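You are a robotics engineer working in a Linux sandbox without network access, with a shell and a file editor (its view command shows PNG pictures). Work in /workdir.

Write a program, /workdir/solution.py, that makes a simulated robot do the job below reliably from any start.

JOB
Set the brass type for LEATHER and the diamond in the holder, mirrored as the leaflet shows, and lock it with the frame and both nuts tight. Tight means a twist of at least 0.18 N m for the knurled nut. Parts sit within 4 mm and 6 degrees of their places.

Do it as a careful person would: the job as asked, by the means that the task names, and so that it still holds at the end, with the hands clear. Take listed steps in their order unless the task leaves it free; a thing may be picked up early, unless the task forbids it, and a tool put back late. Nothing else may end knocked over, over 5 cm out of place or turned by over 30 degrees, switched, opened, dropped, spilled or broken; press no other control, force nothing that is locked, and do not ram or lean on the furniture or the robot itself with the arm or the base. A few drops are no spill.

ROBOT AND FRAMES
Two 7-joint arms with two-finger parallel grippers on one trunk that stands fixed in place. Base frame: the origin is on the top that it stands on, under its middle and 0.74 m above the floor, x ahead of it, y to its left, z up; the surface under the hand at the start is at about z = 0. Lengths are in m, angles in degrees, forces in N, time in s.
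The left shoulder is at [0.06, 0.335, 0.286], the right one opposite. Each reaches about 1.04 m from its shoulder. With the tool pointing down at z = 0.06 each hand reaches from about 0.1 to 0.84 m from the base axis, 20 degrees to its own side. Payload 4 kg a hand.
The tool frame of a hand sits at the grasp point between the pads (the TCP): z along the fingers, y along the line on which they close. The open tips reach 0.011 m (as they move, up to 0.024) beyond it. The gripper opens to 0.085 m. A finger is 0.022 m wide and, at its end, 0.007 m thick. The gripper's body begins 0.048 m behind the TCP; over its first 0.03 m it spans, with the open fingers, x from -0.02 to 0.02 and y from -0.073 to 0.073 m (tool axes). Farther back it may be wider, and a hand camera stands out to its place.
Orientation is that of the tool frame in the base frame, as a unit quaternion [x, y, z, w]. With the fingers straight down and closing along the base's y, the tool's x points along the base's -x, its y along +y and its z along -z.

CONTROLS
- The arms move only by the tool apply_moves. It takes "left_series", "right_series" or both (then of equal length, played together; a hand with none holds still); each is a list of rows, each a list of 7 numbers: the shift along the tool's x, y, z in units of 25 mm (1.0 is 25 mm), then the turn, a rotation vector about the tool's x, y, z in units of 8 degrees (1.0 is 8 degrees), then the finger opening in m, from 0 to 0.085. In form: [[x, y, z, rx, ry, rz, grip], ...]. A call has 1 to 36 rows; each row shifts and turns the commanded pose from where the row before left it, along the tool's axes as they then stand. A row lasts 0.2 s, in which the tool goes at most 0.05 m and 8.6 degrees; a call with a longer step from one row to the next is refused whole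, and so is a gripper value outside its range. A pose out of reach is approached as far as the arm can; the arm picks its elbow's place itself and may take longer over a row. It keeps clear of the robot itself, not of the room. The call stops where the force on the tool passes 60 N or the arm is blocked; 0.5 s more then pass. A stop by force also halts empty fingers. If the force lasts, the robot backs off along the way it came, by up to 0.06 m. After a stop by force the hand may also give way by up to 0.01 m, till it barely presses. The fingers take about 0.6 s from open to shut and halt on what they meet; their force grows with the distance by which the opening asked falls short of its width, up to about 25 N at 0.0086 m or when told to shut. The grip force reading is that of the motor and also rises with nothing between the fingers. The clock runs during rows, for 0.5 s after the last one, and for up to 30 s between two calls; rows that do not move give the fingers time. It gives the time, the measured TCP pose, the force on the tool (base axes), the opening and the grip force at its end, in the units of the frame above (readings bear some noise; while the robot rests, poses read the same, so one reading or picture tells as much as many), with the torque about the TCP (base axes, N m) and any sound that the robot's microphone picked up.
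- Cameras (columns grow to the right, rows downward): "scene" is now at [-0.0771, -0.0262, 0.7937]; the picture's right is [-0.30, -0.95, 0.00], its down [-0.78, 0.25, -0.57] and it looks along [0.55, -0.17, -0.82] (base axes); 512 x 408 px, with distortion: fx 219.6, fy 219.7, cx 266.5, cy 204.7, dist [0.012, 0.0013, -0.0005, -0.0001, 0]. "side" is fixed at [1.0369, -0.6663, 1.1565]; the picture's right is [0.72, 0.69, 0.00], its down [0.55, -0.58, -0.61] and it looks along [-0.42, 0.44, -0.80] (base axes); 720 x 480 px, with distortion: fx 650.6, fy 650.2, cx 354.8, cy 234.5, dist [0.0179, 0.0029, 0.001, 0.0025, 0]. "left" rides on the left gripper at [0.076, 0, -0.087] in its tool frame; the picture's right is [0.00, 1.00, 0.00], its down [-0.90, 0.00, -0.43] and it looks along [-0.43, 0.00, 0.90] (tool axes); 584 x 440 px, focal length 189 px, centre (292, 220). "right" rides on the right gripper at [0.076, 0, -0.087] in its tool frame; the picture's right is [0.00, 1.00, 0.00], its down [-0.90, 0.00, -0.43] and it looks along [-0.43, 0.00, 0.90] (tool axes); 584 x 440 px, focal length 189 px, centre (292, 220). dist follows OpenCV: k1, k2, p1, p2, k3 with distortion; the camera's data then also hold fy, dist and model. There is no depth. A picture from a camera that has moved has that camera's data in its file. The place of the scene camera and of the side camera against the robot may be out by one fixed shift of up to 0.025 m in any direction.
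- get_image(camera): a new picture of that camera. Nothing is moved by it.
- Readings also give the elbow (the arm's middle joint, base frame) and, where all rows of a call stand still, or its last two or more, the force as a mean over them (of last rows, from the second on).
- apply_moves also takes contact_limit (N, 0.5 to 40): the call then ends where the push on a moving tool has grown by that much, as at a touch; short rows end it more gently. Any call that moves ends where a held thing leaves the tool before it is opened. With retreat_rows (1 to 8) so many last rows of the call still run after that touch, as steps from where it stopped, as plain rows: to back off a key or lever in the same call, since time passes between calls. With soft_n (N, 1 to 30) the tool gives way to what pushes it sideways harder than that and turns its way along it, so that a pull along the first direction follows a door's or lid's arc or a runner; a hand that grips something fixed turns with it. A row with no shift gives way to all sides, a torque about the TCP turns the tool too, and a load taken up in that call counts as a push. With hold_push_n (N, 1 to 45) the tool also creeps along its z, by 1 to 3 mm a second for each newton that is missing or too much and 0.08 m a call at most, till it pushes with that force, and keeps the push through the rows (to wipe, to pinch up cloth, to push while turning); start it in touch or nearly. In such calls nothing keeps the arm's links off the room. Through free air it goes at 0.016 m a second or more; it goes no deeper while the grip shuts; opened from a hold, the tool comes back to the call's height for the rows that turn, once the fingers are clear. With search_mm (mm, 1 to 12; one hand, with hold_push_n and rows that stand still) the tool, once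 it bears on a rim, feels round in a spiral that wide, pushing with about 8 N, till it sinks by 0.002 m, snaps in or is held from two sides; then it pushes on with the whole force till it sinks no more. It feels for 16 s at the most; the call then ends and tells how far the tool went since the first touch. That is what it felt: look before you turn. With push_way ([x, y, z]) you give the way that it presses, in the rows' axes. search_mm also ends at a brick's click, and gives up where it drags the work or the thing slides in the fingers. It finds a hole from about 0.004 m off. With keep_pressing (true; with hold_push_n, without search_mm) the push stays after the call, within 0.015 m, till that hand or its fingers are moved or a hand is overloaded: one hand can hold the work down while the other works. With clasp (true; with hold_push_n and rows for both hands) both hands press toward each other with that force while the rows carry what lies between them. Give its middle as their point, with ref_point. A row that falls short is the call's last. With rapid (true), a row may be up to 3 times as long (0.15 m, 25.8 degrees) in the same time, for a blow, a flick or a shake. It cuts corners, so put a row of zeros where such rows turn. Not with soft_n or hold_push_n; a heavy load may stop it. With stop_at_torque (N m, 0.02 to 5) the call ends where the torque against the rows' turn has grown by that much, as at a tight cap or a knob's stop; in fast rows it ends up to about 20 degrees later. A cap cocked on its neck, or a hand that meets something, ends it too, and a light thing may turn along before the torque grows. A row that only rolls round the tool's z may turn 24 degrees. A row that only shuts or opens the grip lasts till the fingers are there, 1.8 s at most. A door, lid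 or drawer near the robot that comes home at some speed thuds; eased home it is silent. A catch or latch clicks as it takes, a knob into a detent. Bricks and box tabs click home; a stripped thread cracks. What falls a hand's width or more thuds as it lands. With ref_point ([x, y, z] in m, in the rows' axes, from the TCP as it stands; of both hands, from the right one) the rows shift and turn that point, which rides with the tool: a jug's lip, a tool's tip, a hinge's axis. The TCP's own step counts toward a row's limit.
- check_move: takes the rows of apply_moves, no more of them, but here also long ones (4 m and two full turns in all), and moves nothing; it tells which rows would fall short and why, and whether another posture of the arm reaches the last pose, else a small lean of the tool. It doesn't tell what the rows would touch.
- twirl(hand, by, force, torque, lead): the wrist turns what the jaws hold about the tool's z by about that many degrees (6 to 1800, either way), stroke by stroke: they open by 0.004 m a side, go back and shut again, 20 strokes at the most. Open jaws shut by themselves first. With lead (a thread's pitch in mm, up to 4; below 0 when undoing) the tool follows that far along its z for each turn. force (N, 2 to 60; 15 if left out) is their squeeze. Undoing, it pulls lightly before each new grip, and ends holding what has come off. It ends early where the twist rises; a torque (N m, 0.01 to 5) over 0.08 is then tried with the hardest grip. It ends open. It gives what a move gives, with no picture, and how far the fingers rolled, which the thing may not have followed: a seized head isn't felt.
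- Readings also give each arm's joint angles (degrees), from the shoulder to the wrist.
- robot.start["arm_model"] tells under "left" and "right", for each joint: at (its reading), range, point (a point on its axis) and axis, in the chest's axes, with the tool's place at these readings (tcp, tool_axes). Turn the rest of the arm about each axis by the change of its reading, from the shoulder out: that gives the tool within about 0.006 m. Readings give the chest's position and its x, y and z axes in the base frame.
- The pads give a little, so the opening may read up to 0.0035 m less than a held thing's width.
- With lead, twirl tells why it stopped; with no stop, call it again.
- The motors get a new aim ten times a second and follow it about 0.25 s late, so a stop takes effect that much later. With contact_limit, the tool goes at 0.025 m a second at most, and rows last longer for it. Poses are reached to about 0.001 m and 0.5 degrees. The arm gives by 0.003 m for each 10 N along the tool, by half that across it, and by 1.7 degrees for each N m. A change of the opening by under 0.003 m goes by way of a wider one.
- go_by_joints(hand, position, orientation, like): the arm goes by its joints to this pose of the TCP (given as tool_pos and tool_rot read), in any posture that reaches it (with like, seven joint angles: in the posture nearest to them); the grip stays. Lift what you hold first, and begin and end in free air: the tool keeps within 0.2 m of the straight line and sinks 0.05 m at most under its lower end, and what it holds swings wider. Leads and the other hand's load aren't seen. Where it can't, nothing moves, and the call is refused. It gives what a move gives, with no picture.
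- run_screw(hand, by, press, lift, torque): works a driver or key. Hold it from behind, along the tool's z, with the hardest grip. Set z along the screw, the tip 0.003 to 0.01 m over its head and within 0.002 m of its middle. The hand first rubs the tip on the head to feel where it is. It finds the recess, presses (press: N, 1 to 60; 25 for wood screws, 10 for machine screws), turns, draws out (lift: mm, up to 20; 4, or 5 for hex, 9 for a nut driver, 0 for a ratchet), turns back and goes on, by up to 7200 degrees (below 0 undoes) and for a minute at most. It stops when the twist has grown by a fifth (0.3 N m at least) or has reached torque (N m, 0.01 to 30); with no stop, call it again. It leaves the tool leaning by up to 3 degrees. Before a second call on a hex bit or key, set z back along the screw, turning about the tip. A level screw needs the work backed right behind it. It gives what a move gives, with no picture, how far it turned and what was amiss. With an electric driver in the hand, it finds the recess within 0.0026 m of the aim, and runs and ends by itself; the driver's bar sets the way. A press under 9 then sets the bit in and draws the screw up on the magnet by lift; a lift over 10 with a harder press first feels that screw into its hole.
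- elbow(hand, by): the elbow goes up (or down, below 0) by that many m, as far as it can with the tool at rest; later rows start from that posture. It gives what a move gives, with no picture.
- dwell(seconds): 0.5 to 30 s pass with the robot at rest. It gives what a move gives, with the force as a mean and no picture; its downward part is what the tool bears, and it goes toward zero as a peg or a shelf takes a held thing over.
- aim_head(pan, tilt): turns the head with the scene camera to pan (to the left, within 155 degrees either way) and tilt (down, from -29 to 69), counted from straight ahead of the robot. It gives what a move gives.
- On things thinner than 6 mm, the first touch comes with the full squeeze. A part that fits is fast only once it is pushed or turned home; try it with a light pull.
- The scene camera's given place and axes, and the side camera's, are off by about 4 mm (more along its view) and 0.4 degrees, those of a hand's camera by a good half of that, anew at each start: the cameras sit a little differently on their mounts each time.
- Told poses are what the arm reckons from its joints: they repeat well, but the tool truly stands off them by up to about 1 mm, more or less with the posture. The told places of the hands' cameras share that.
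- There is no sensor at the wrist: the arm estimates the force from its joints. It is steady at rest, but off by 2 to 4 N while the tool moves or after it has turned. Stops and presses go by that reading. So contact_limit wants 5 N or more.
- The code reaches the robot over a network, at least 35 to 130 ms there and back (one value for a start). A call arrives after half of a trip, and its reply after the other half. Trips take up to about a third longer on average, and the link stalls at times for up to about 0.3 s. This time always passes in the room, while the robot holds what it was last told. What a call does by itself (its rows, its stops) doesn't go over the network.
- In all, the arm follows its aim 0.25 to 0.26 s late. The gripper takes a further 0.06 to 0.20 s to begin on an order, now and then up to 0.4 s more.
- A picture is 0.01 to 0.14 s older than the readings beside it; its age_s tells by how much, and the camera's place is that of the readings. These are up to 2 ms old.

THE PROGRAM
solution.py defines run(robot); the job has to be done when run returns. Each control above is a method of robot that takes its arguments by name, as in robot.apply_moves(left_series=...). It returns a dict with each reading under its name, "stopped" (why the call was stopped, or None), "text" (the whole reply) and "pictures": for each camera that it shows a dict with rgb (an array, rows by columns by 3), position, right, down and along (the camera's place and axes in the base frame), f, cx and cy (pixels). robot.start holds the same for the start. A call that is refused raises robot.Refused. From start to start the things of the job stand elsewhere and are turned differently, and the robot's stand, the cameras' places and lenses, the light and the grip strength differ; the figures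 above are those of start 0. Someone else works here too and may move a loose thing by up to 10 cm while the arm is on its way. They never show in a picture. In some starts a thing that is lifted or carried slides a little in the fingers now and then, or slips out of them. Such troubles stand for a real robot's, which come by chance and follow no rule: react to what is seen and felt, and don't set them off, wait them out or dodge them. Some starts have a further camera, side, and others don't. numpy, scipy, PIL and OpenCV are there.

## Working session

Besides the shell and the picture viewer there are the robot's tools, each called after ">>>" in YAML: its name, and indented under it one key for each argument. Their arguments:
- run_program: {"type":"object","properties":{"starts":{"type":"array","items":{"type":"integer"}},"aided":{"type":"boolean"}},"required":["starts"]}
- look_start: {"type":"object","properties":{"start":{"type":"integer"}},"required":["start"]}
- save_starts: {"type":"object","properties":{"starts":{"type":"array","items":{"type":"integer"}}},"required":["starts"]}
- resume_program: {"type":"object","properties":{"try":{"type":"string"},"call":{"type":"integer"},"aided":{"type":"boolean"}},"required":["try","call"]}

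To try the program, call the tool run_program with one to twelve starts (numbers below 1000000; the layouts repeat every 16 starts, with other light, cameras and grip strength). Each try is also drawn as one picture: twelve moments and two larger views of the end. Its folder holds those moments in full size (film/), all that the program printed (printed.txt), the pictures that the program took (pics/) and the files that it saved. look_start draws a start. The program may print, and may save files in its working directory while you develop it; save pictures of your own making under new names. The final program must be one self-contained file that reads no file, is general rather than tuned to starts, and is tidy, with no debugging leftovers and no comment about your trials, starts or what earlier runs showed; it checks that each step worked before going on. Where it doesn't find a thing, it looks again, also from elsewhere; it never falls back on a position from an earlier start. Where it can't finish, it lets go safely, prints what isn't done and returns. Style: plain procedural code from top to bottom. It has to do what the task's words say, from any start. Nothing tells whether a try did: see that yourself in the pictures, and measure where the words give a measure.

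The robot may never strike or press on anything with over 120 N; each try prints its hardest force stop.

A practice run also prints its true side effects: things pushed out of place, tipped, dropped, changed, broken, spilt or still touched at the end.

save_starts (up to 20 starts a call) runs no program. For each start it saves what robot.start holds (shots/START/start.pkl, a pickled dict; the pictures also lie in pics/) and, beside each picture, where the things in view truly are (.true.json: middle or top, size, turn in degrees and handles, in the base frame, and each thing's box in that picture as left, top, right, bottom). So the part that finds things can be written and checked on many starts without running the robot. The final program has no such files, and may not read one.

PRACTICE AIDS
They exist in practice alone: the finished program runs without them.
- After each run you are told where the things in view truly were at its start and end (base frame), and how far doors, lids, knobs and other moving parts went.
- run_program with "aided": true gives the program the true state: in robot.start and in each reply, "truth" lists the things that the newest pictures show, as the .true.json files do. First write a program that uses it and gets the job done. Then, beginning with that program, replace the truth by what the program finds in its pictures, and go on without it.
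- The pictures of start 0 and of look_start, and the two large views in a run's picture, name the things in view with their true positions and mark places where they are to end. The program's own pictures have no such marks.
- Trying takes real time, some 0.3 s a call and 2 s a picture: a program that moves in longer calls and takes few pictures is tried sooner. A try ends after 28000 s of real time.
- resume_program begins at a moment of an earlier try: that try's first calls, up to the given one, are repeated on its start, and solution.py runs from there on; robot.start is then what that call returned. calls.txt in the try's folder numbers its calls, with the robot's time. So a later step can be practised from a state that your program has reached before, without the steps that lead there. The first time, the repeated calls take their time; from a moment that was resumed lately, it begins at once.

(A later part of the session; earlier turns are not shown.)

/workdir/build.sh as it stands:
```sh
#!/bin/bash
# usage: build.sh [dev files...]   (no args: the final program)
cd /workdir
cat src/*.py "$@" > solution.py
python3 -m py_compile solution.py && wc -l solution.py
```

>>> run_program:
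  starts: [111,112,113,114,115,116,117,118,119,120,121,122]
  aided: false

```text
start 111: the program ran to its end; ended at 1167 s after 460 calls; force stops 0; side effects: none; picture: runs/032_start111/film.png
truly, at the start (base frame, m): letter l type middle [0.458, -0.037, 0.012], turned 162.0 degrees; letter e type middle [0.41, 0.129, 0.012], turned -113.0 degrees; letter a type middle [0.533, -0.177, 0.012], turned -52.0 degrees; letter t type middle [0.364, -0.339, 0.012], turned -162.0 degrees; letter h type middle [0.153, -0.158, 0.012], turned -65.0 degrees; letter e type middle [0.015, 0.098, 0.012], turned -21.0 degrees; letter r type middle [0.323, 0.063, 0.012], turned 70.0 degrees; diamond type middle [0.359, -0.078, 0.012], turned -143.0 degrees; locking frame middle [0.609, -0.377, 0.024], turned 51.0 degrees; knurled nut middle [0.751, -0.548, 0.012], turned 157.0 degrees; knurled nut middle [0.533, -0.389, 0.021], turned -155.0 degrees; leaflet middle [0.623, -0.011, 0.133], turned -42.0 degrees; frame rest middle [0.641, -0.402, 0.011], turned -39.0 degrees; type board middle [0.204, -0.008, 0.005], turned -45.0 degrees
truly, at the end (base frame, m): letter l type middle [0.439, -0.286, 0.036], turned -45.0 degrees; letter e type middle [0.377, -0.223, 0.036], turned -45.0 degrees; letter a type middle [0.415, -0.262, 0.036], turned -45.0 degrees; letter t type middle [0.402, -0.249, 0.036], turned -45.0 degrees; letter h type middle [0.389, -0.236, 0.036], turned -45.0 degrees; letter e type middle [0.428, -0.275, 0.036], turned -45.0 degrees; letter r type middle [0.364, -0.21, 0.036], turned -45.0 degrees; diamond type middle [0.352, -0.198, 0.036], turned 135.0 degrees; locking frame middle [0.395, -0.241, 0.035], turned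 135.0 degrees; knurled nut middle [0.32, -0.168, 0.048], turned -89.0 degrees; knurled nut middle [0.469, -0.316, 0.048], turned -136.0 degrees
Done: the type is set and locked.

start 112: the program ran to its end; ended at 1067 s after 415 calls; force stops 0; side effects: none; picture: runs/032_start112/film.png
truly, at the start (base frame, m): letter l type middle [0.457, 0.032, 0.012], turned -116.0 degrees; letter e type middle [0.267, -0.296, 0.012], turned -114.0 degrees; letter a type middle [0.164, 0.033, 0.021], turned -6.0 degrees; letter t type middle [0.472, -0.179, 0.012], turned 156.0 degrees; letter h type middle [0.49, -0.122, 0.012], turned -7.0 degrees; letter e type middle [0.228, 0.167, 0.012], turned -50.0 degrees; letter r type middle [0.316, -0.138, 0.012], turned -178.0 degrees; diamond type middle [0.389, 0.099, 0.012], turned 61.0 degrees; locking frame middle [0.806, -0.092, 0.024], turned 98.0 degrees; knurled nut middle [0.665, 0.058, 0.012], turned 111.0 degrees; knurled nut middle [0.903, 0.013, 0.021], turned 6.0 degrees; leaflet middle [0.618, 0.264, 0.133], turned -7.0 degrees; type board middle [0.2, -0.012, 0.005], turned 0.0 degrees; letter n type middle [0.174, -0.074, 0.021], turned -2.0 degrees; letter f type middle [0.122, -0.012, 0.021], turned 5.0 degrees
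truly, at the end (base frame, m): letter l type middle [0.562, -0.042, 0.036], turned 0.0 degrees; letter e type middle [0.547, -0.042, 0.036], turned 0.0 degrees; letter a type middle [0.529, -0.042, 0.036], turned 0.0 degrees; letter t type middle [0.51, -0.042, 0.036], turned 0.0 degrees; letter h type middle [0.492, -0.042, 0.036], turned 0.0 degrees; letter e type middle [0.474, -0.042, 0.036], turned 0.0 degrees; letter r type middle [0.456, -0.042, 0.036], turned 0.0 degrees; diamond type middle [0.438, -0.042, 0.036], turned 0.0 degrees; locking frame middle [0.5, -0.043, 0.035], turned 180.0 degrees; knurled nut middle [0.605, -0.042, 0.048], turned 82.0 degrees; knurled nut middle [0.395, -0.042, 0.048], turned -31.0 degrees
Done: the type is set and locked.

start 113: the program ran to its end; ended at 1405 s after 586 calls; force stops 0; side effects: none; picture: runs/032_start113/film.png
truly, at the start (base frame, m): letter l type middle [0.303, -0.009, 0.021], turned 22.0 degrees; letter e type middle [0.126, -0.105, 0.021], turned -82.0 degrees; letter a type middle [0.551, 0.054, 0.012], turned 99.0 degrees; letter t type middle [0.12, 0.102, 0.012], turned -89.0 degrees; letter h type middle [0.347, -0.106, 0.012], turned -73.0 degrees; letter e type middle [0.521, -0.187, 0.012], turned 54.0 degrees; letter r type middle [0.551, -0.133, 0.012], turned 77.0 degrees; diamond type middle [0.421, 0.071, 0.012], turned 121.0 degrees; locking frame middle [0.735, 0.045, 0.024], turned 82.0 degrees; knurled nut middle [0.786, -0.02, 0.021], turned -151.0 degrees; knurled nut middle [0.949, -0.107, 0.012], turned 107.0 degrees; leaflet middle [0.48, 0.316, 0.133], turned -2.0 degrees; letter n type middle [0.177, -0.112, 0.021], turned -1.0 degrees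; type board middle [0.203, -0.05, 0.005], turned 1.0 degrees; letter f type middle [0.125, -0.05, 0.021], turned 6.0 degrees
truly, at the end (base frame, m): letter l type middle [0.563, -0.043, 0.036], turned 0.0 degrees; letter e type middle [0.547, -0.042, 0.036], turned 0.0 degrees; letter a type middle [0.529, -0.042, 0.036], turned 0.0 degrees; letter t type middle [0.51, -0.043, 0.036], turned 0.0 degrees; letter h type middle [0.492, -0.042, 0.036], turned 180.0 degrees; letter e type middle [0.475, -0.042, 0.036], turned 0.0 degrees; letter r type middle [0.456, -0.042, 0.036], turned 0.0 degrees; diamond type middle [0.439, -0.042, 0.036], turned 179.0 degrees; locking frame middle [0.5, -0.042, 0.035], turned 180.0 degrees; knurled nut middle [0.395, -0.042, 0.048], turned 179.0 degrees; knurled nut middle [0.605, -0.042, 0.048], turned 100.0 degrees
Done: the type is set and locked.

start 114: the program ran to its end; ended at 1121 s after 430 calls; force stops 0; side effects: none; picture: runs/032_start114/film.png
truly, at the start (base frame, m): letter l type middle [0.01, -0.125, 0.012], turned -74.0 degrees; letter e type middle [0.412, 0.099, 0.012], turned 151.0 degrees; letter a type middle [0.176, 0.213, 0.012], turned -110.0 degrees; letter t type middle [0.16, -0.198, 0.012], turned -95.0 degrees; letter h type middle [0.217, 0.134, 0.012], turned -167.0 degrees; letter e type middle [0.175, 0.034, 0.021], turned 156.0 degrees; letter r type middle [0.09, 0.032, 0.021], turned -105.0 degrees; diamond type middle [0.506, 0.122, 0.012], turned 97.0 degrees; locking frame middle [0.802, -0.08, 0.024], turned 101.0 degrees; knurled nut middle [0.558, 0.158, 0.012], turned 17.0 degrees; knurled nut middle [0.559, 0.08, 0.012], turned -144.0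 degrees; leaflet middle [0.49, 0.311, 0.133], turned 2.0 degrees; letter n type middle [0.169, -0.082, 0.021], turned 0.0 degrees; type board middle [0.193, -0.019, 0.005], turned 2.0 degrees; letter f type middle [0.115, -0.021, 0.021], turned 7.0 degrees
truly, at the end (base frame, m): letter l type middle [0.562, -0.043, 0.036], turned 0.0 degrees; letter e type middle [0.475, -0.043, 0.036], turned 0.0 degrees; letter a type middle [0.529, -0.043, 0.036], turned 0.0 degrees; letter t type middle [0.51, -0.042, 0.036], turned 0.0 degrees; letter h type middle [0.492, -0.042, 0.036], turned -180.0 degrees; letter e type middle [0.547, -0.042, 0.036], turned 0.0 degrees; letter r type middle [0.454, -0.042, 0.036], turned 1.0 degrees; diamond type middle [0.437, -0.043, 0.036], turned -180.0 degrees; locking frame middle [0.5, -0.043, 0.035], turned 180.0 degrees; knurled nut middle [0.605, -0.042, 0.048], turned -32.0 degrees; knurled nut middle [0.395, -0.042, 0.048], turned -159.0 degrees
Done: the type is set and locked.

start 115: the program ran to its end; ended at 1104 s after 401 calls; force stops 0; side effects: none; picture: runs/032_start115/film.png
truly, at the start (base frame, m): letter l type middle [0.295, -0.209, 0.012], turned -19.0 degrees; letter e type middle [0.345, 0.054, 0.012], turned -155.0 degrees; letter a type middle [0.244, -0.203, 0.012], turned 21.0 degrees; letter t type middle [0.108, 0.08, 0.021], turned 65.0 degrees; letter h type middle [0.256, 0.158, 0.012], turned 138.0 degrees; letter e type middle [0.46, 0.111, 0.012], turned -82.0 degrees; letter r type middle [0.435, -0.163, 0.012], turned 143.0 degrees; diamond type middle [0.053, -0.124, 0.012], turned 161.0 degrees; locking frame middle [0.791, -0.005, 0.024], turned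 101.0 degrees; knurled nut middle [0.594, 0.176, 0.012], turned -33.0 degrees; knurled nut middle [0.659, -0.171, 0.012], turned -69.0 degrees; leaflet middle [0.434, 0.323, 0.133], turned -3.0 degrees; type board middle [0.2, -0.012, 0.005], turned 0.0 degrees; letter n type middle [0.174, -0.074, 0.021], turned -2.0 degrees; letter f type middle [0.122, -0.012, 0.021], turned 5.0 degrees
truly, at the end (base frame, m): letter l type middle [0.562, -0.042, 0.036], turned 0.0 degrees; letter e type middle [0.474, -0.042, 0.036], turned 0.0 degrees; letter a type middle [0.529, -0.042, 0.036], turned 0.0 degrees; letter t type middle [0.51, -0.042, 0.036], turned 0.0 degrees; letter h type middle [0.492, -0.042, 0.036], turned 180.0 degrees; letter e type middle [0.547, -0.042, 0.036], turned 0.0 degrees; letter r type middle [0.456, -0.042, 0.036], turned 0.0 degrees; diamond type middle [0.439, -0.042, 0.036], turned -180.0 degrees; locking frame middle [0.501, -0.041, 0.035], turned 180.0 degrees; knurled nut middle [0.605, -0.042, 0.048], turned -100.0 degrees; knurled nut middle [0.395, -0.042, 0.048], turned -91.0 degrees
Done: the type is set and locked.

start 116: the program ran to its end; ended at 1340 s after 575 calls; force stops 0; side effects: none; picture: runs/032_start116/film.png
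truly, at the start (base frame, m): letter l type middle [0.281, -0.131, 0.008], turned 63.0 degrees; letter e type middle [0.194, -0.171, 0.012], turned -127.0 degrees; letter a type middle [0.55, 0.034, 0.012], turned -147.0 degrees; letter t type middle [0.134, 0.046, 0.021], turned 114.0 degrees; letter h type middle [0.455, 0.096, 0.012], turned -77.0 degrees; letter e type middle [0.504, 0.101, 0.012], turned 23.0 degrees; letter r type middle [0.215, -0.236, 0.012], turned -59.0 degrees; diamond type middle [0.243, 0.19, 0.012], turned 78.0 degrees; locking frame middle [0.797, 0.028, 0.024], turned 57.0 degrees; knurled nut middle [0.518, -0.231, 0.012], turned 14.0 degrees; knurled nut middle [0.797, -0.113, 0.021], turned -18.0 degrees; type board middle [0.2, -0.012, 0.005], turned 0.0 degrees; leaflet middle [0.568, 0.307, 0.133], turned -4.0 degrees; letter n type middle [0.174, -0.074, 0.021], turned -2.0 degrees; letter f type middle [0.122, -0.012, 0.021], turned 5.0 degrees
truly, at the end (base frame, m): letter l type middle [0.562, -0.042, 0.036], turned 0.0 degrees; letter e type middle [0.547, -0.042, 0.036], turned 0.0 degrees; letter a type middle [0.529, -0.042, 0.036], turned 0.0 degrees; letter t type middle [0.51, -0.043, 0.036], turned 0.0 degrees; letter h type middle [0.492, -0.043, 0.036], turned 0.0 degrees; letter e type middle [0.475, -0.042, 0.036], turned 0.0 degrees; letter r type middle [0.456, -0.042, 0.036], turned 0.0 degrees; diamond type middle [0.439, -0.042, 0.036], turned -1.0 degrees; locking frame middle [0.499, -0.042, 0.035], turned 0.0 degrees; knurled nut middle [0.395, -0.042, 0.048], turned 46.0 degrees; knurled nut middle [0.605, -0.042, 0.048], turned -20.0 degrees
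The letter T slipped out of the fingers.
Done: the type is set and locked.

start 117: the program ran to its end; ended at 1478 s after 698 calls; force stops 0; side effects: none; picture: runs/032_start117/film.png
truly, at the start (base frame, m): letter l type middle [0.339, -0.004, 0.008], turned 130.0 degrees; letter e type middle [0.581, -0.159, 0.012], turned -20.0 degrees; letter a type middle [0.1, 0.052, 0.021], turned 150.0 degrees; letter t type middle [0.467, 0.057, 0.012], turned -138.0 degrees; letter h type middle [0.381, 0.063, 0.012], turned -147.0 degrees; letter e type middle [0.159, -0.222, 0.012], turned -117.0 degrees; letter r type middle [0.086, -0.131, 0.012], turned -156.0 degrees; diamond type middle [0.044, -0.088, 0.012], turned 177.0 degrees; locking frame middle [0.744, -0.093, 0.024], turned 99.0 degrees; knurled nut middle [0.591, -0.212, 0.012], turned -88.0 degrees; knurled nut middle [0.868, 0.082, 0.012], turned -102.0 degrees; leaflet middle [0.492, 0.325, 0.133], turned 0.0 degrees; type board middle [0.2, -0.012, 0.005], turned 0.0 degrees
truly, at the end (base frame, m): letter l type middle [0.562, -0.043, 0.036], turned 0.0 degrees; letter e type middle [0.547, -0.042, 0.036], turned 0.0 degrees; letter a type middle [0.529, -0.042, 0.036], turned 0.0 degrees; letter t type middle [0.51, -0.042, 0.036], turned 0.0 degrees; letter h type middle [0.492, -0.042, 0.036], turned 180.0 degrees; letter e type middle [0.475, -0.042, 0.036], turned 0.0 degrees; letter r type middle [0.456, -0.042, 0.036], turned 0.0 degrees; diamond type middle [0.439, -0.042, 0.036], turned 180.0 degrees; locking frame middle [0.501, -0.041, 0.035], turned 180.0 degrees; knurled nut middle [0.395, -0.042, 0.048], turned -58.0 degrees; knurled nut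 middle [0.605, -0.042, 0.048], turned -156.0 degrees
The letter E slipped out of the fingers.
The letter T slipped out of the fingers.
The diamond slipped out of the fingers.
Done: the type is set and locked.

start 118: the program ran to its end; ended at 1096 s after 400 calls; force stops 0; side effects: none; picture: runs/032_start118/film.png
truly, at the start (base frame, m): letter l type middle [0.406, -0.005, 0.012], turned 63.0 degrees; letter e type middle [0.285, -0.256, 0.012], turned 135.0 degrees; letter a type middle [0.297, 0.08, 0.021], turned -132.0 degrees; letter t type middle [-0.041, -0.116, 0.012], turned -23.0 degrees; letter h type middle [0.426, -0.115, 0.012], turned -21.0 degrees; letter e type middle [0.328, -0.327, 0.012], turned 169.0 degrees; letter r type middle [0.495, -0.118, 0.012], turned -28.0 degrees; diamond type middle [0.191, -0.151, 0.012], turned 9.0 degrees; locking frame middle [0.558, -0.512, 0.024], turned 48.0 degrees; knurled nut middle [0.566, -0.304, 0.012], turned 137.0 degrees; knurled nut middle [0.54, -0.176, 0.012], turned -73.0 degrees; leaflet middle [0.673, -0.068, 0.133], turned -50.0 degrees; frame rest middle [0.587, -0.539, 0.011], turned -42.0 degrees; type board middle [0.217, 0.038, 0.005], turned -39.0 degrees
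truly, at the end (base frame, m): letter l type middle [0.439, -0.286, 0.036], turned -45.0 degrees; letter e type middle [0.377, -0.223, 0.036], turned -45.0 degrees; letter a type middle [0.415, -0.262, 0.036], turned -45.0 degrees; letter t type middle [0.402, -0.249, 0.036], turned -45.0 degrees; letter h type middle [0.389, -0.236, 0.036], turned -45.0 degrees; letter e type middle [0.428, -0.274, 0.036], turned -45.0 degrees; letter r type middle [0.364, -0.21, 0.036], turned -45.0 degrees; diamond type middle [0.352, -0.198, 0.036], turned -45.0 degrees; locking frame middle [0.395, -0.241, 0.035], turned -45.0 degrees; knurled nut middle [0.32, -0.168, 0.048], turned -166.0 degrees; knurled nut middle [0.469, -0.316, 0.048], turned -76.0 degrees
Done: the type is set and locked.

start 119: the program ran to its end; ended at 1119 s after 447 calls; force stops 0; side effects: none; picture: runs/032_start119/film.png
truly, at the start (base frame, m): letter l type middle [0.237, -0.189, 0.012], turned -169.0 degrees; letter e type middle [0.474, 0.063, 0.012], turned 69.0 degrees; letter a type middle [0.146, 0.123, 0.01], turned -122.0 degrees; letter t type middle [0.5, -0.138, 0.012], turned -80.0 degrees; letter h type middle [0.387, -0.256, 0.012], turned 35.0 degrees; letter e type middle [0.197, 0.034, 0.021], turned -92.0 degrees; letter r type middle [0.316, 0.235, 0.012], turned -40.0 degrees; diamond type middle [0.402, 0.045, 0.012], turned -84.0 degrees; locking frame middle [0.805, -0.077, 0.024], turned 75.0 degrees; knurled nut middle [0.644, 0.099, 0.012], turned -107.0 degrees; knurled nut middle [0.614, -0.142, 0.012], turned -113.0 degrees; leaflet middle [0.577, 0.273, 0.133], turned 1.0 degrees; type board middle [0.206, 0.004, 0.005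], turned -4.0 degrees; letter n type middle [0.175, -0.057, 0.021], turned -6.0 degrees
truly, at the end (base frame, m): letter l type middle [0.562, -0.042, 0.036], turned 0.0 degrees; letter e type middle [0.475, -0.042, 0.036], turned 0.0 degrees; letter a type middle [0.529, -0.043, 0.036], turned 0.0 degrees; letter t type middle [0.51, -0.042, 0.036], turned 0.0 degrees; letter h type middle [0.492, -0.043, 0.036], turned 0.0 degrees; letter e type middle [0.547, -0.042, 0.036], turned 0.0 degrees; letter r type middle [0.455, -0.042, 0.036], turned 0.0 degrees; diamond type middle [0.438, -0.043, 0.036], turned 0.0 degrees; locking frame middle [0.501, -0.042, 0.035], turned 0.0 degrees; knurled nut middle [0.605, -0.042, 0.048], turned -145.0 degrees; knurled nut middle [0.395, -0.042, 0.048], turned -149.0 degrees
Done: the type is set and locked.

start 120: the program ran to its end; ended at 1224 s after 479 calls; force stops 0; side effects: none; picture: runs/032_start120/film.png
truly, at the start (base frame, m): letter l type middle [0.028, -0.182, 0.012], turned 43.0 degrees; letter e type middle [0.257, 0.114, 0.012], turned -46.0 degrees; letter a type middle [0.137, -0.244, 0.012], turned 175.0 degrees; letter t type middle [0.391, -0.104, 0.012], turned 96.0 degrees; letter h type middle [0.096, -0.17, 0.012], turned -75.0 degrees; letter e type middle [0.328, -0.071, 0.012], turned -1.0 degrees; letter r type middle [0.141, 0.121, 0.012], turned -118.0 degrees; diamond type middle [0.202, -0.219, 0.012], turned -76.0 degrees; locking frame middle [0.574, -0.467, 0.024], turned 67.0 degrees; knurled nut middle [0.678, -0.262, 0.012], turned 145.0 degrees; knurled nut middle [0.718, -0.446, 0.021], turned 31.0 degrees; leaflet middle [0.534,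 0.032, 0.133], turned -58.0 degrees; frame rest middle [0.611, -0.483, 0.011], turned -23.0 degrees; type board middle [0.204, -0.008, 0.005], turned -45.0 degrees
truly, at the end (base frame, m): letter l type middle [0.439, -0.286, 0.036], turned -45.0 degrees; letter e type middle [0.377, -0.224, 0.036], turned -45.0 degrees; letter a type middle [0.415, -0.262, 0.036], turned -45.0 degrees; letter t type middle [0.402, -0.249, 0.036], turned -45.0 degrees; letter h type middle [0.389, -0.236, 0.036], turned -45.0 degrees; letter e type middle [0.428, -0.275, 0.036], turned -45.0 degrees; letter r type middle [0.364, -0.21, 0.036], turned -45.0 degrees; diamond type middle [0.352, -0.198, 0.036], turned -45.0 degrees; locking frame middle [0.395, -0.241, 0.035], turned -45.0 degrees; knurled nut middle [0.469, -0.316, 0.048], turned 98.0 degrees; knurled nut middle [0.32, -0.168, 0.048], turned 21.0 degrees
The letter L slipped out of the fingers.
Done: the type is set and locked.

start 121: the program ran to its end; ended at 1278 s after 522 calls; force stops 0; side effects: none; picture: runs/032_start121/film.png
truly, at the start (base frame, m): letter l type middle [0.328, -0.073, 0.008], turned 45.0 degrees; letter e type middle [0.435, 0.052, 0.012], turned -101.0 degrees; letter a type middle [0.193, 0.125, 0.012], turned 55.0 degrees; letter t type middle [0.363, 0.087, 0.012], turned -35.0 degrees; letter h type middle [0.098, -0.132, 0.021], turned 133.0 degrees; letter e type middle [0.381, -0.128, 0.012], turned -125.0 degrees; letter r type middle [0.479, -0.158, 0.012], turned 89.0 degrees; diamond type middle [0.476, 0.104, 0.012], turned 84.0 degrees; locking frame middle [0.805, -0.057, 0.024], turned 80.0 degrees; knurled nut middle [0.696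, -0.053, 0.012], turned 95.0 degrees; knurled nut middle [0.886, -0.243, 0.012], turned -39.0 degrees; leaflet middle [0.479, 0.255, 0.133], turned 2.0 degrees; type board middle [0.196, -0.05, 0.005], turned -1.0 degrees; letter n type middle [0.168, -0.111, 0.021], turned -3.0 degrees; letter f type middle [0.118, -0.048, 0.021], turned 4.0 degrees
truly, at the end (base frame, m): letter l type middle [0.562, -0.042, 0.036], turned 0.0 degrees; letter e type middle [0.474, -0.042, 0.036], turned 0.0 degrees; letter a type middle [0.529, -0.042, 0.036], turned 0.0 degrees; letter t type middle [0.51, -0.042, 0.036], turned 0.0 degrees; letter h type middle [0.492, -0.042, 0.036], turned 180.0 degrees; letter e type middle [0.547, -0.042, 0.036], turned 0.0 degrees; letter r type middle [0.455, -0.042, 0.036], turned 0.0 degrees; diamond type middle [0.438, -0.042, 0.036], turned 0.0 degrees; locking frame middle [0.5, -0.041, 0.035], turned 0.0 degrees; knurled nut middle [0.395, -0.042, 0.048], turned -99.0 degrees; knurled nut middle [0.605, -0.042, 0.048], turned 66.0 degrees
Done: the type is set and locked.

start 122: the program ran to its end; ended at 1120 s after 439 calls; force stops 0; side effects: none; picture: runs/032_start122/film.png
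truly, at the start (base frame, m): letter l type middle [0.449, 0.161, 0.012], turned -102.0 degrees; letter e type middle [0.745, 0.453, 0.021], turned -67.0 degrees; letter a type middle [0.51, 0.498, 0.012], turned 3.0 degrees; letter t type middle [0.595, 0.238, 0.012], turned 106.0 degrees; letter h type middle [0.533, 0.206, 0.012], turned -87.0 degrees; letter e type middle [0.47, 0.631, 0.012], turned -52.0 degrees; letter r type middle [0.382, 0.431, 0.012], turned 23.0 degrees; diamond type middle [0.305, 0.319, 0.012], turned 43.0 degrees; locking frame middle [0.263, 0.036, 0.024], turned -39.0 degrees; knurled nut middle [0.083, -0.076, 0.012], turned -169.0 degrees; knurled nut middle [0.111, 0.127, 0.012], turned 19.0 degrees; frame rest middle [0.238, 0.005, 0.011], turned -129.0 degrees; letter n type middle [0.63, 0.49, 0.021], turned -133.0 degrees; leaflet middle [0.686, 0.11, 0.133], turned -141.0 degrees; letter f type middle [0.711, 0.488, 0.021], turned -126.0 degrees; type board middle [0.66, 0.429, 0.005], turned -131.0 degrees
truly, at the end (base frame, m): letter l type middle [0.351, 0.197, 0.036], turned -135.0 degrees; letter e type middle [0.362, 0.209, 0.036], turned -135.0 degrees; letter a type middle [0.374, 0.221, 0.036], turned -135.0 degrees; letter t type middle [0.387, 0.235, 0.036], turned -135.0 degrees; letter h type middle [0.401, 0.248, 0.036], turned -135.0 degrees; letter e type middle [0.413, 0.26, 0.036], turned -135.0 degrees; letter r type middle [0.427, 0.273, 0.036], turned -135.0 degrees; diamond type middle [0.438, 0.286, 0.036], turned 45.0 degrees; locking frame middle [0.394, 0.241, 0.035], turned 45.0 degrees; knurled nut middle [0.469, 0.316, 0.048], turned -171.0 degrees; knurled nut middle [0.32, 0.168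, 0.048], turned -28.0 degrees
The letter R slipped out of the fingers.
Done: the type is set and locked.
```

View /workdir/runs/032_start117/film.png

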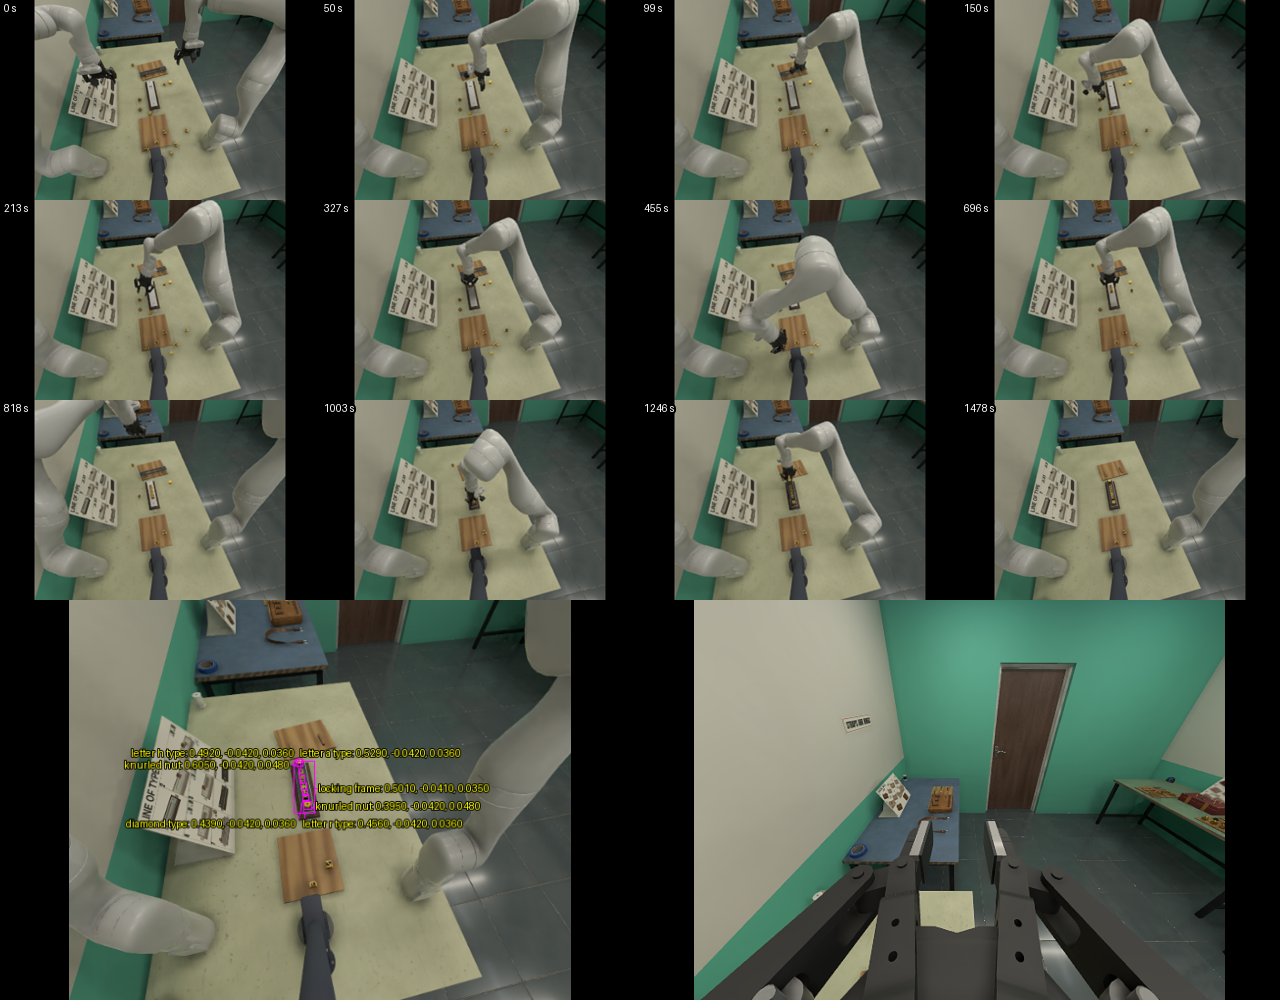

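```bash
cd /workdir; cmp solution.py dev/solution_032.py && echo same; ls runs/032_start117/film | head -20; ls runs/032_start117/pics | tail -4; cat dev/verify.py
```

```text
same
00_0s.png
01_50s.png
02_99s.png
03_150s.png
04_213s.png
05_327s.png
06_455s.png
07_696s.png
08_818s.png
09_1003s.png
10_1246s.png
11_1478s.png
727_right.json
727_right.png
730_right.json
730_right.png


_work=work
def work(job):
    _work(job)
    for part in [p for p in seated(job) if p.kind=='nut']:
        ch=takeable(job,part,setting_grasps(part),part.pose)
        ch=[c for c in ch if abs(c[3][6])<60] or ch
        if not ch: log('VERIFY no way');continue
        _,hand,grasp,q=ch[0]
        set_grip(job,hand,grasp.opening);go(job,hand,q);look(job,hand);a=near_truth(part.pose[0])
        tool=tool_for(part.pose,grasp.hold);press_toward(job,hand,tool,0.005)
        r=job.robot.twirl(hand=hand,by=60,torque=0.18);take_reading(job,hand,r,None)
        let_go(job,hand,part,grasp.opening);look(job,hand)
        log('VERIFY',a,near_truth(part.pose[0]),r.get('fingers rolled'),str(r['stopped'])[:40])
```

```bash
cd /workdir; ./build.sh dev/hook.py dev/verify.py
```

```text
1846 solution.py
```

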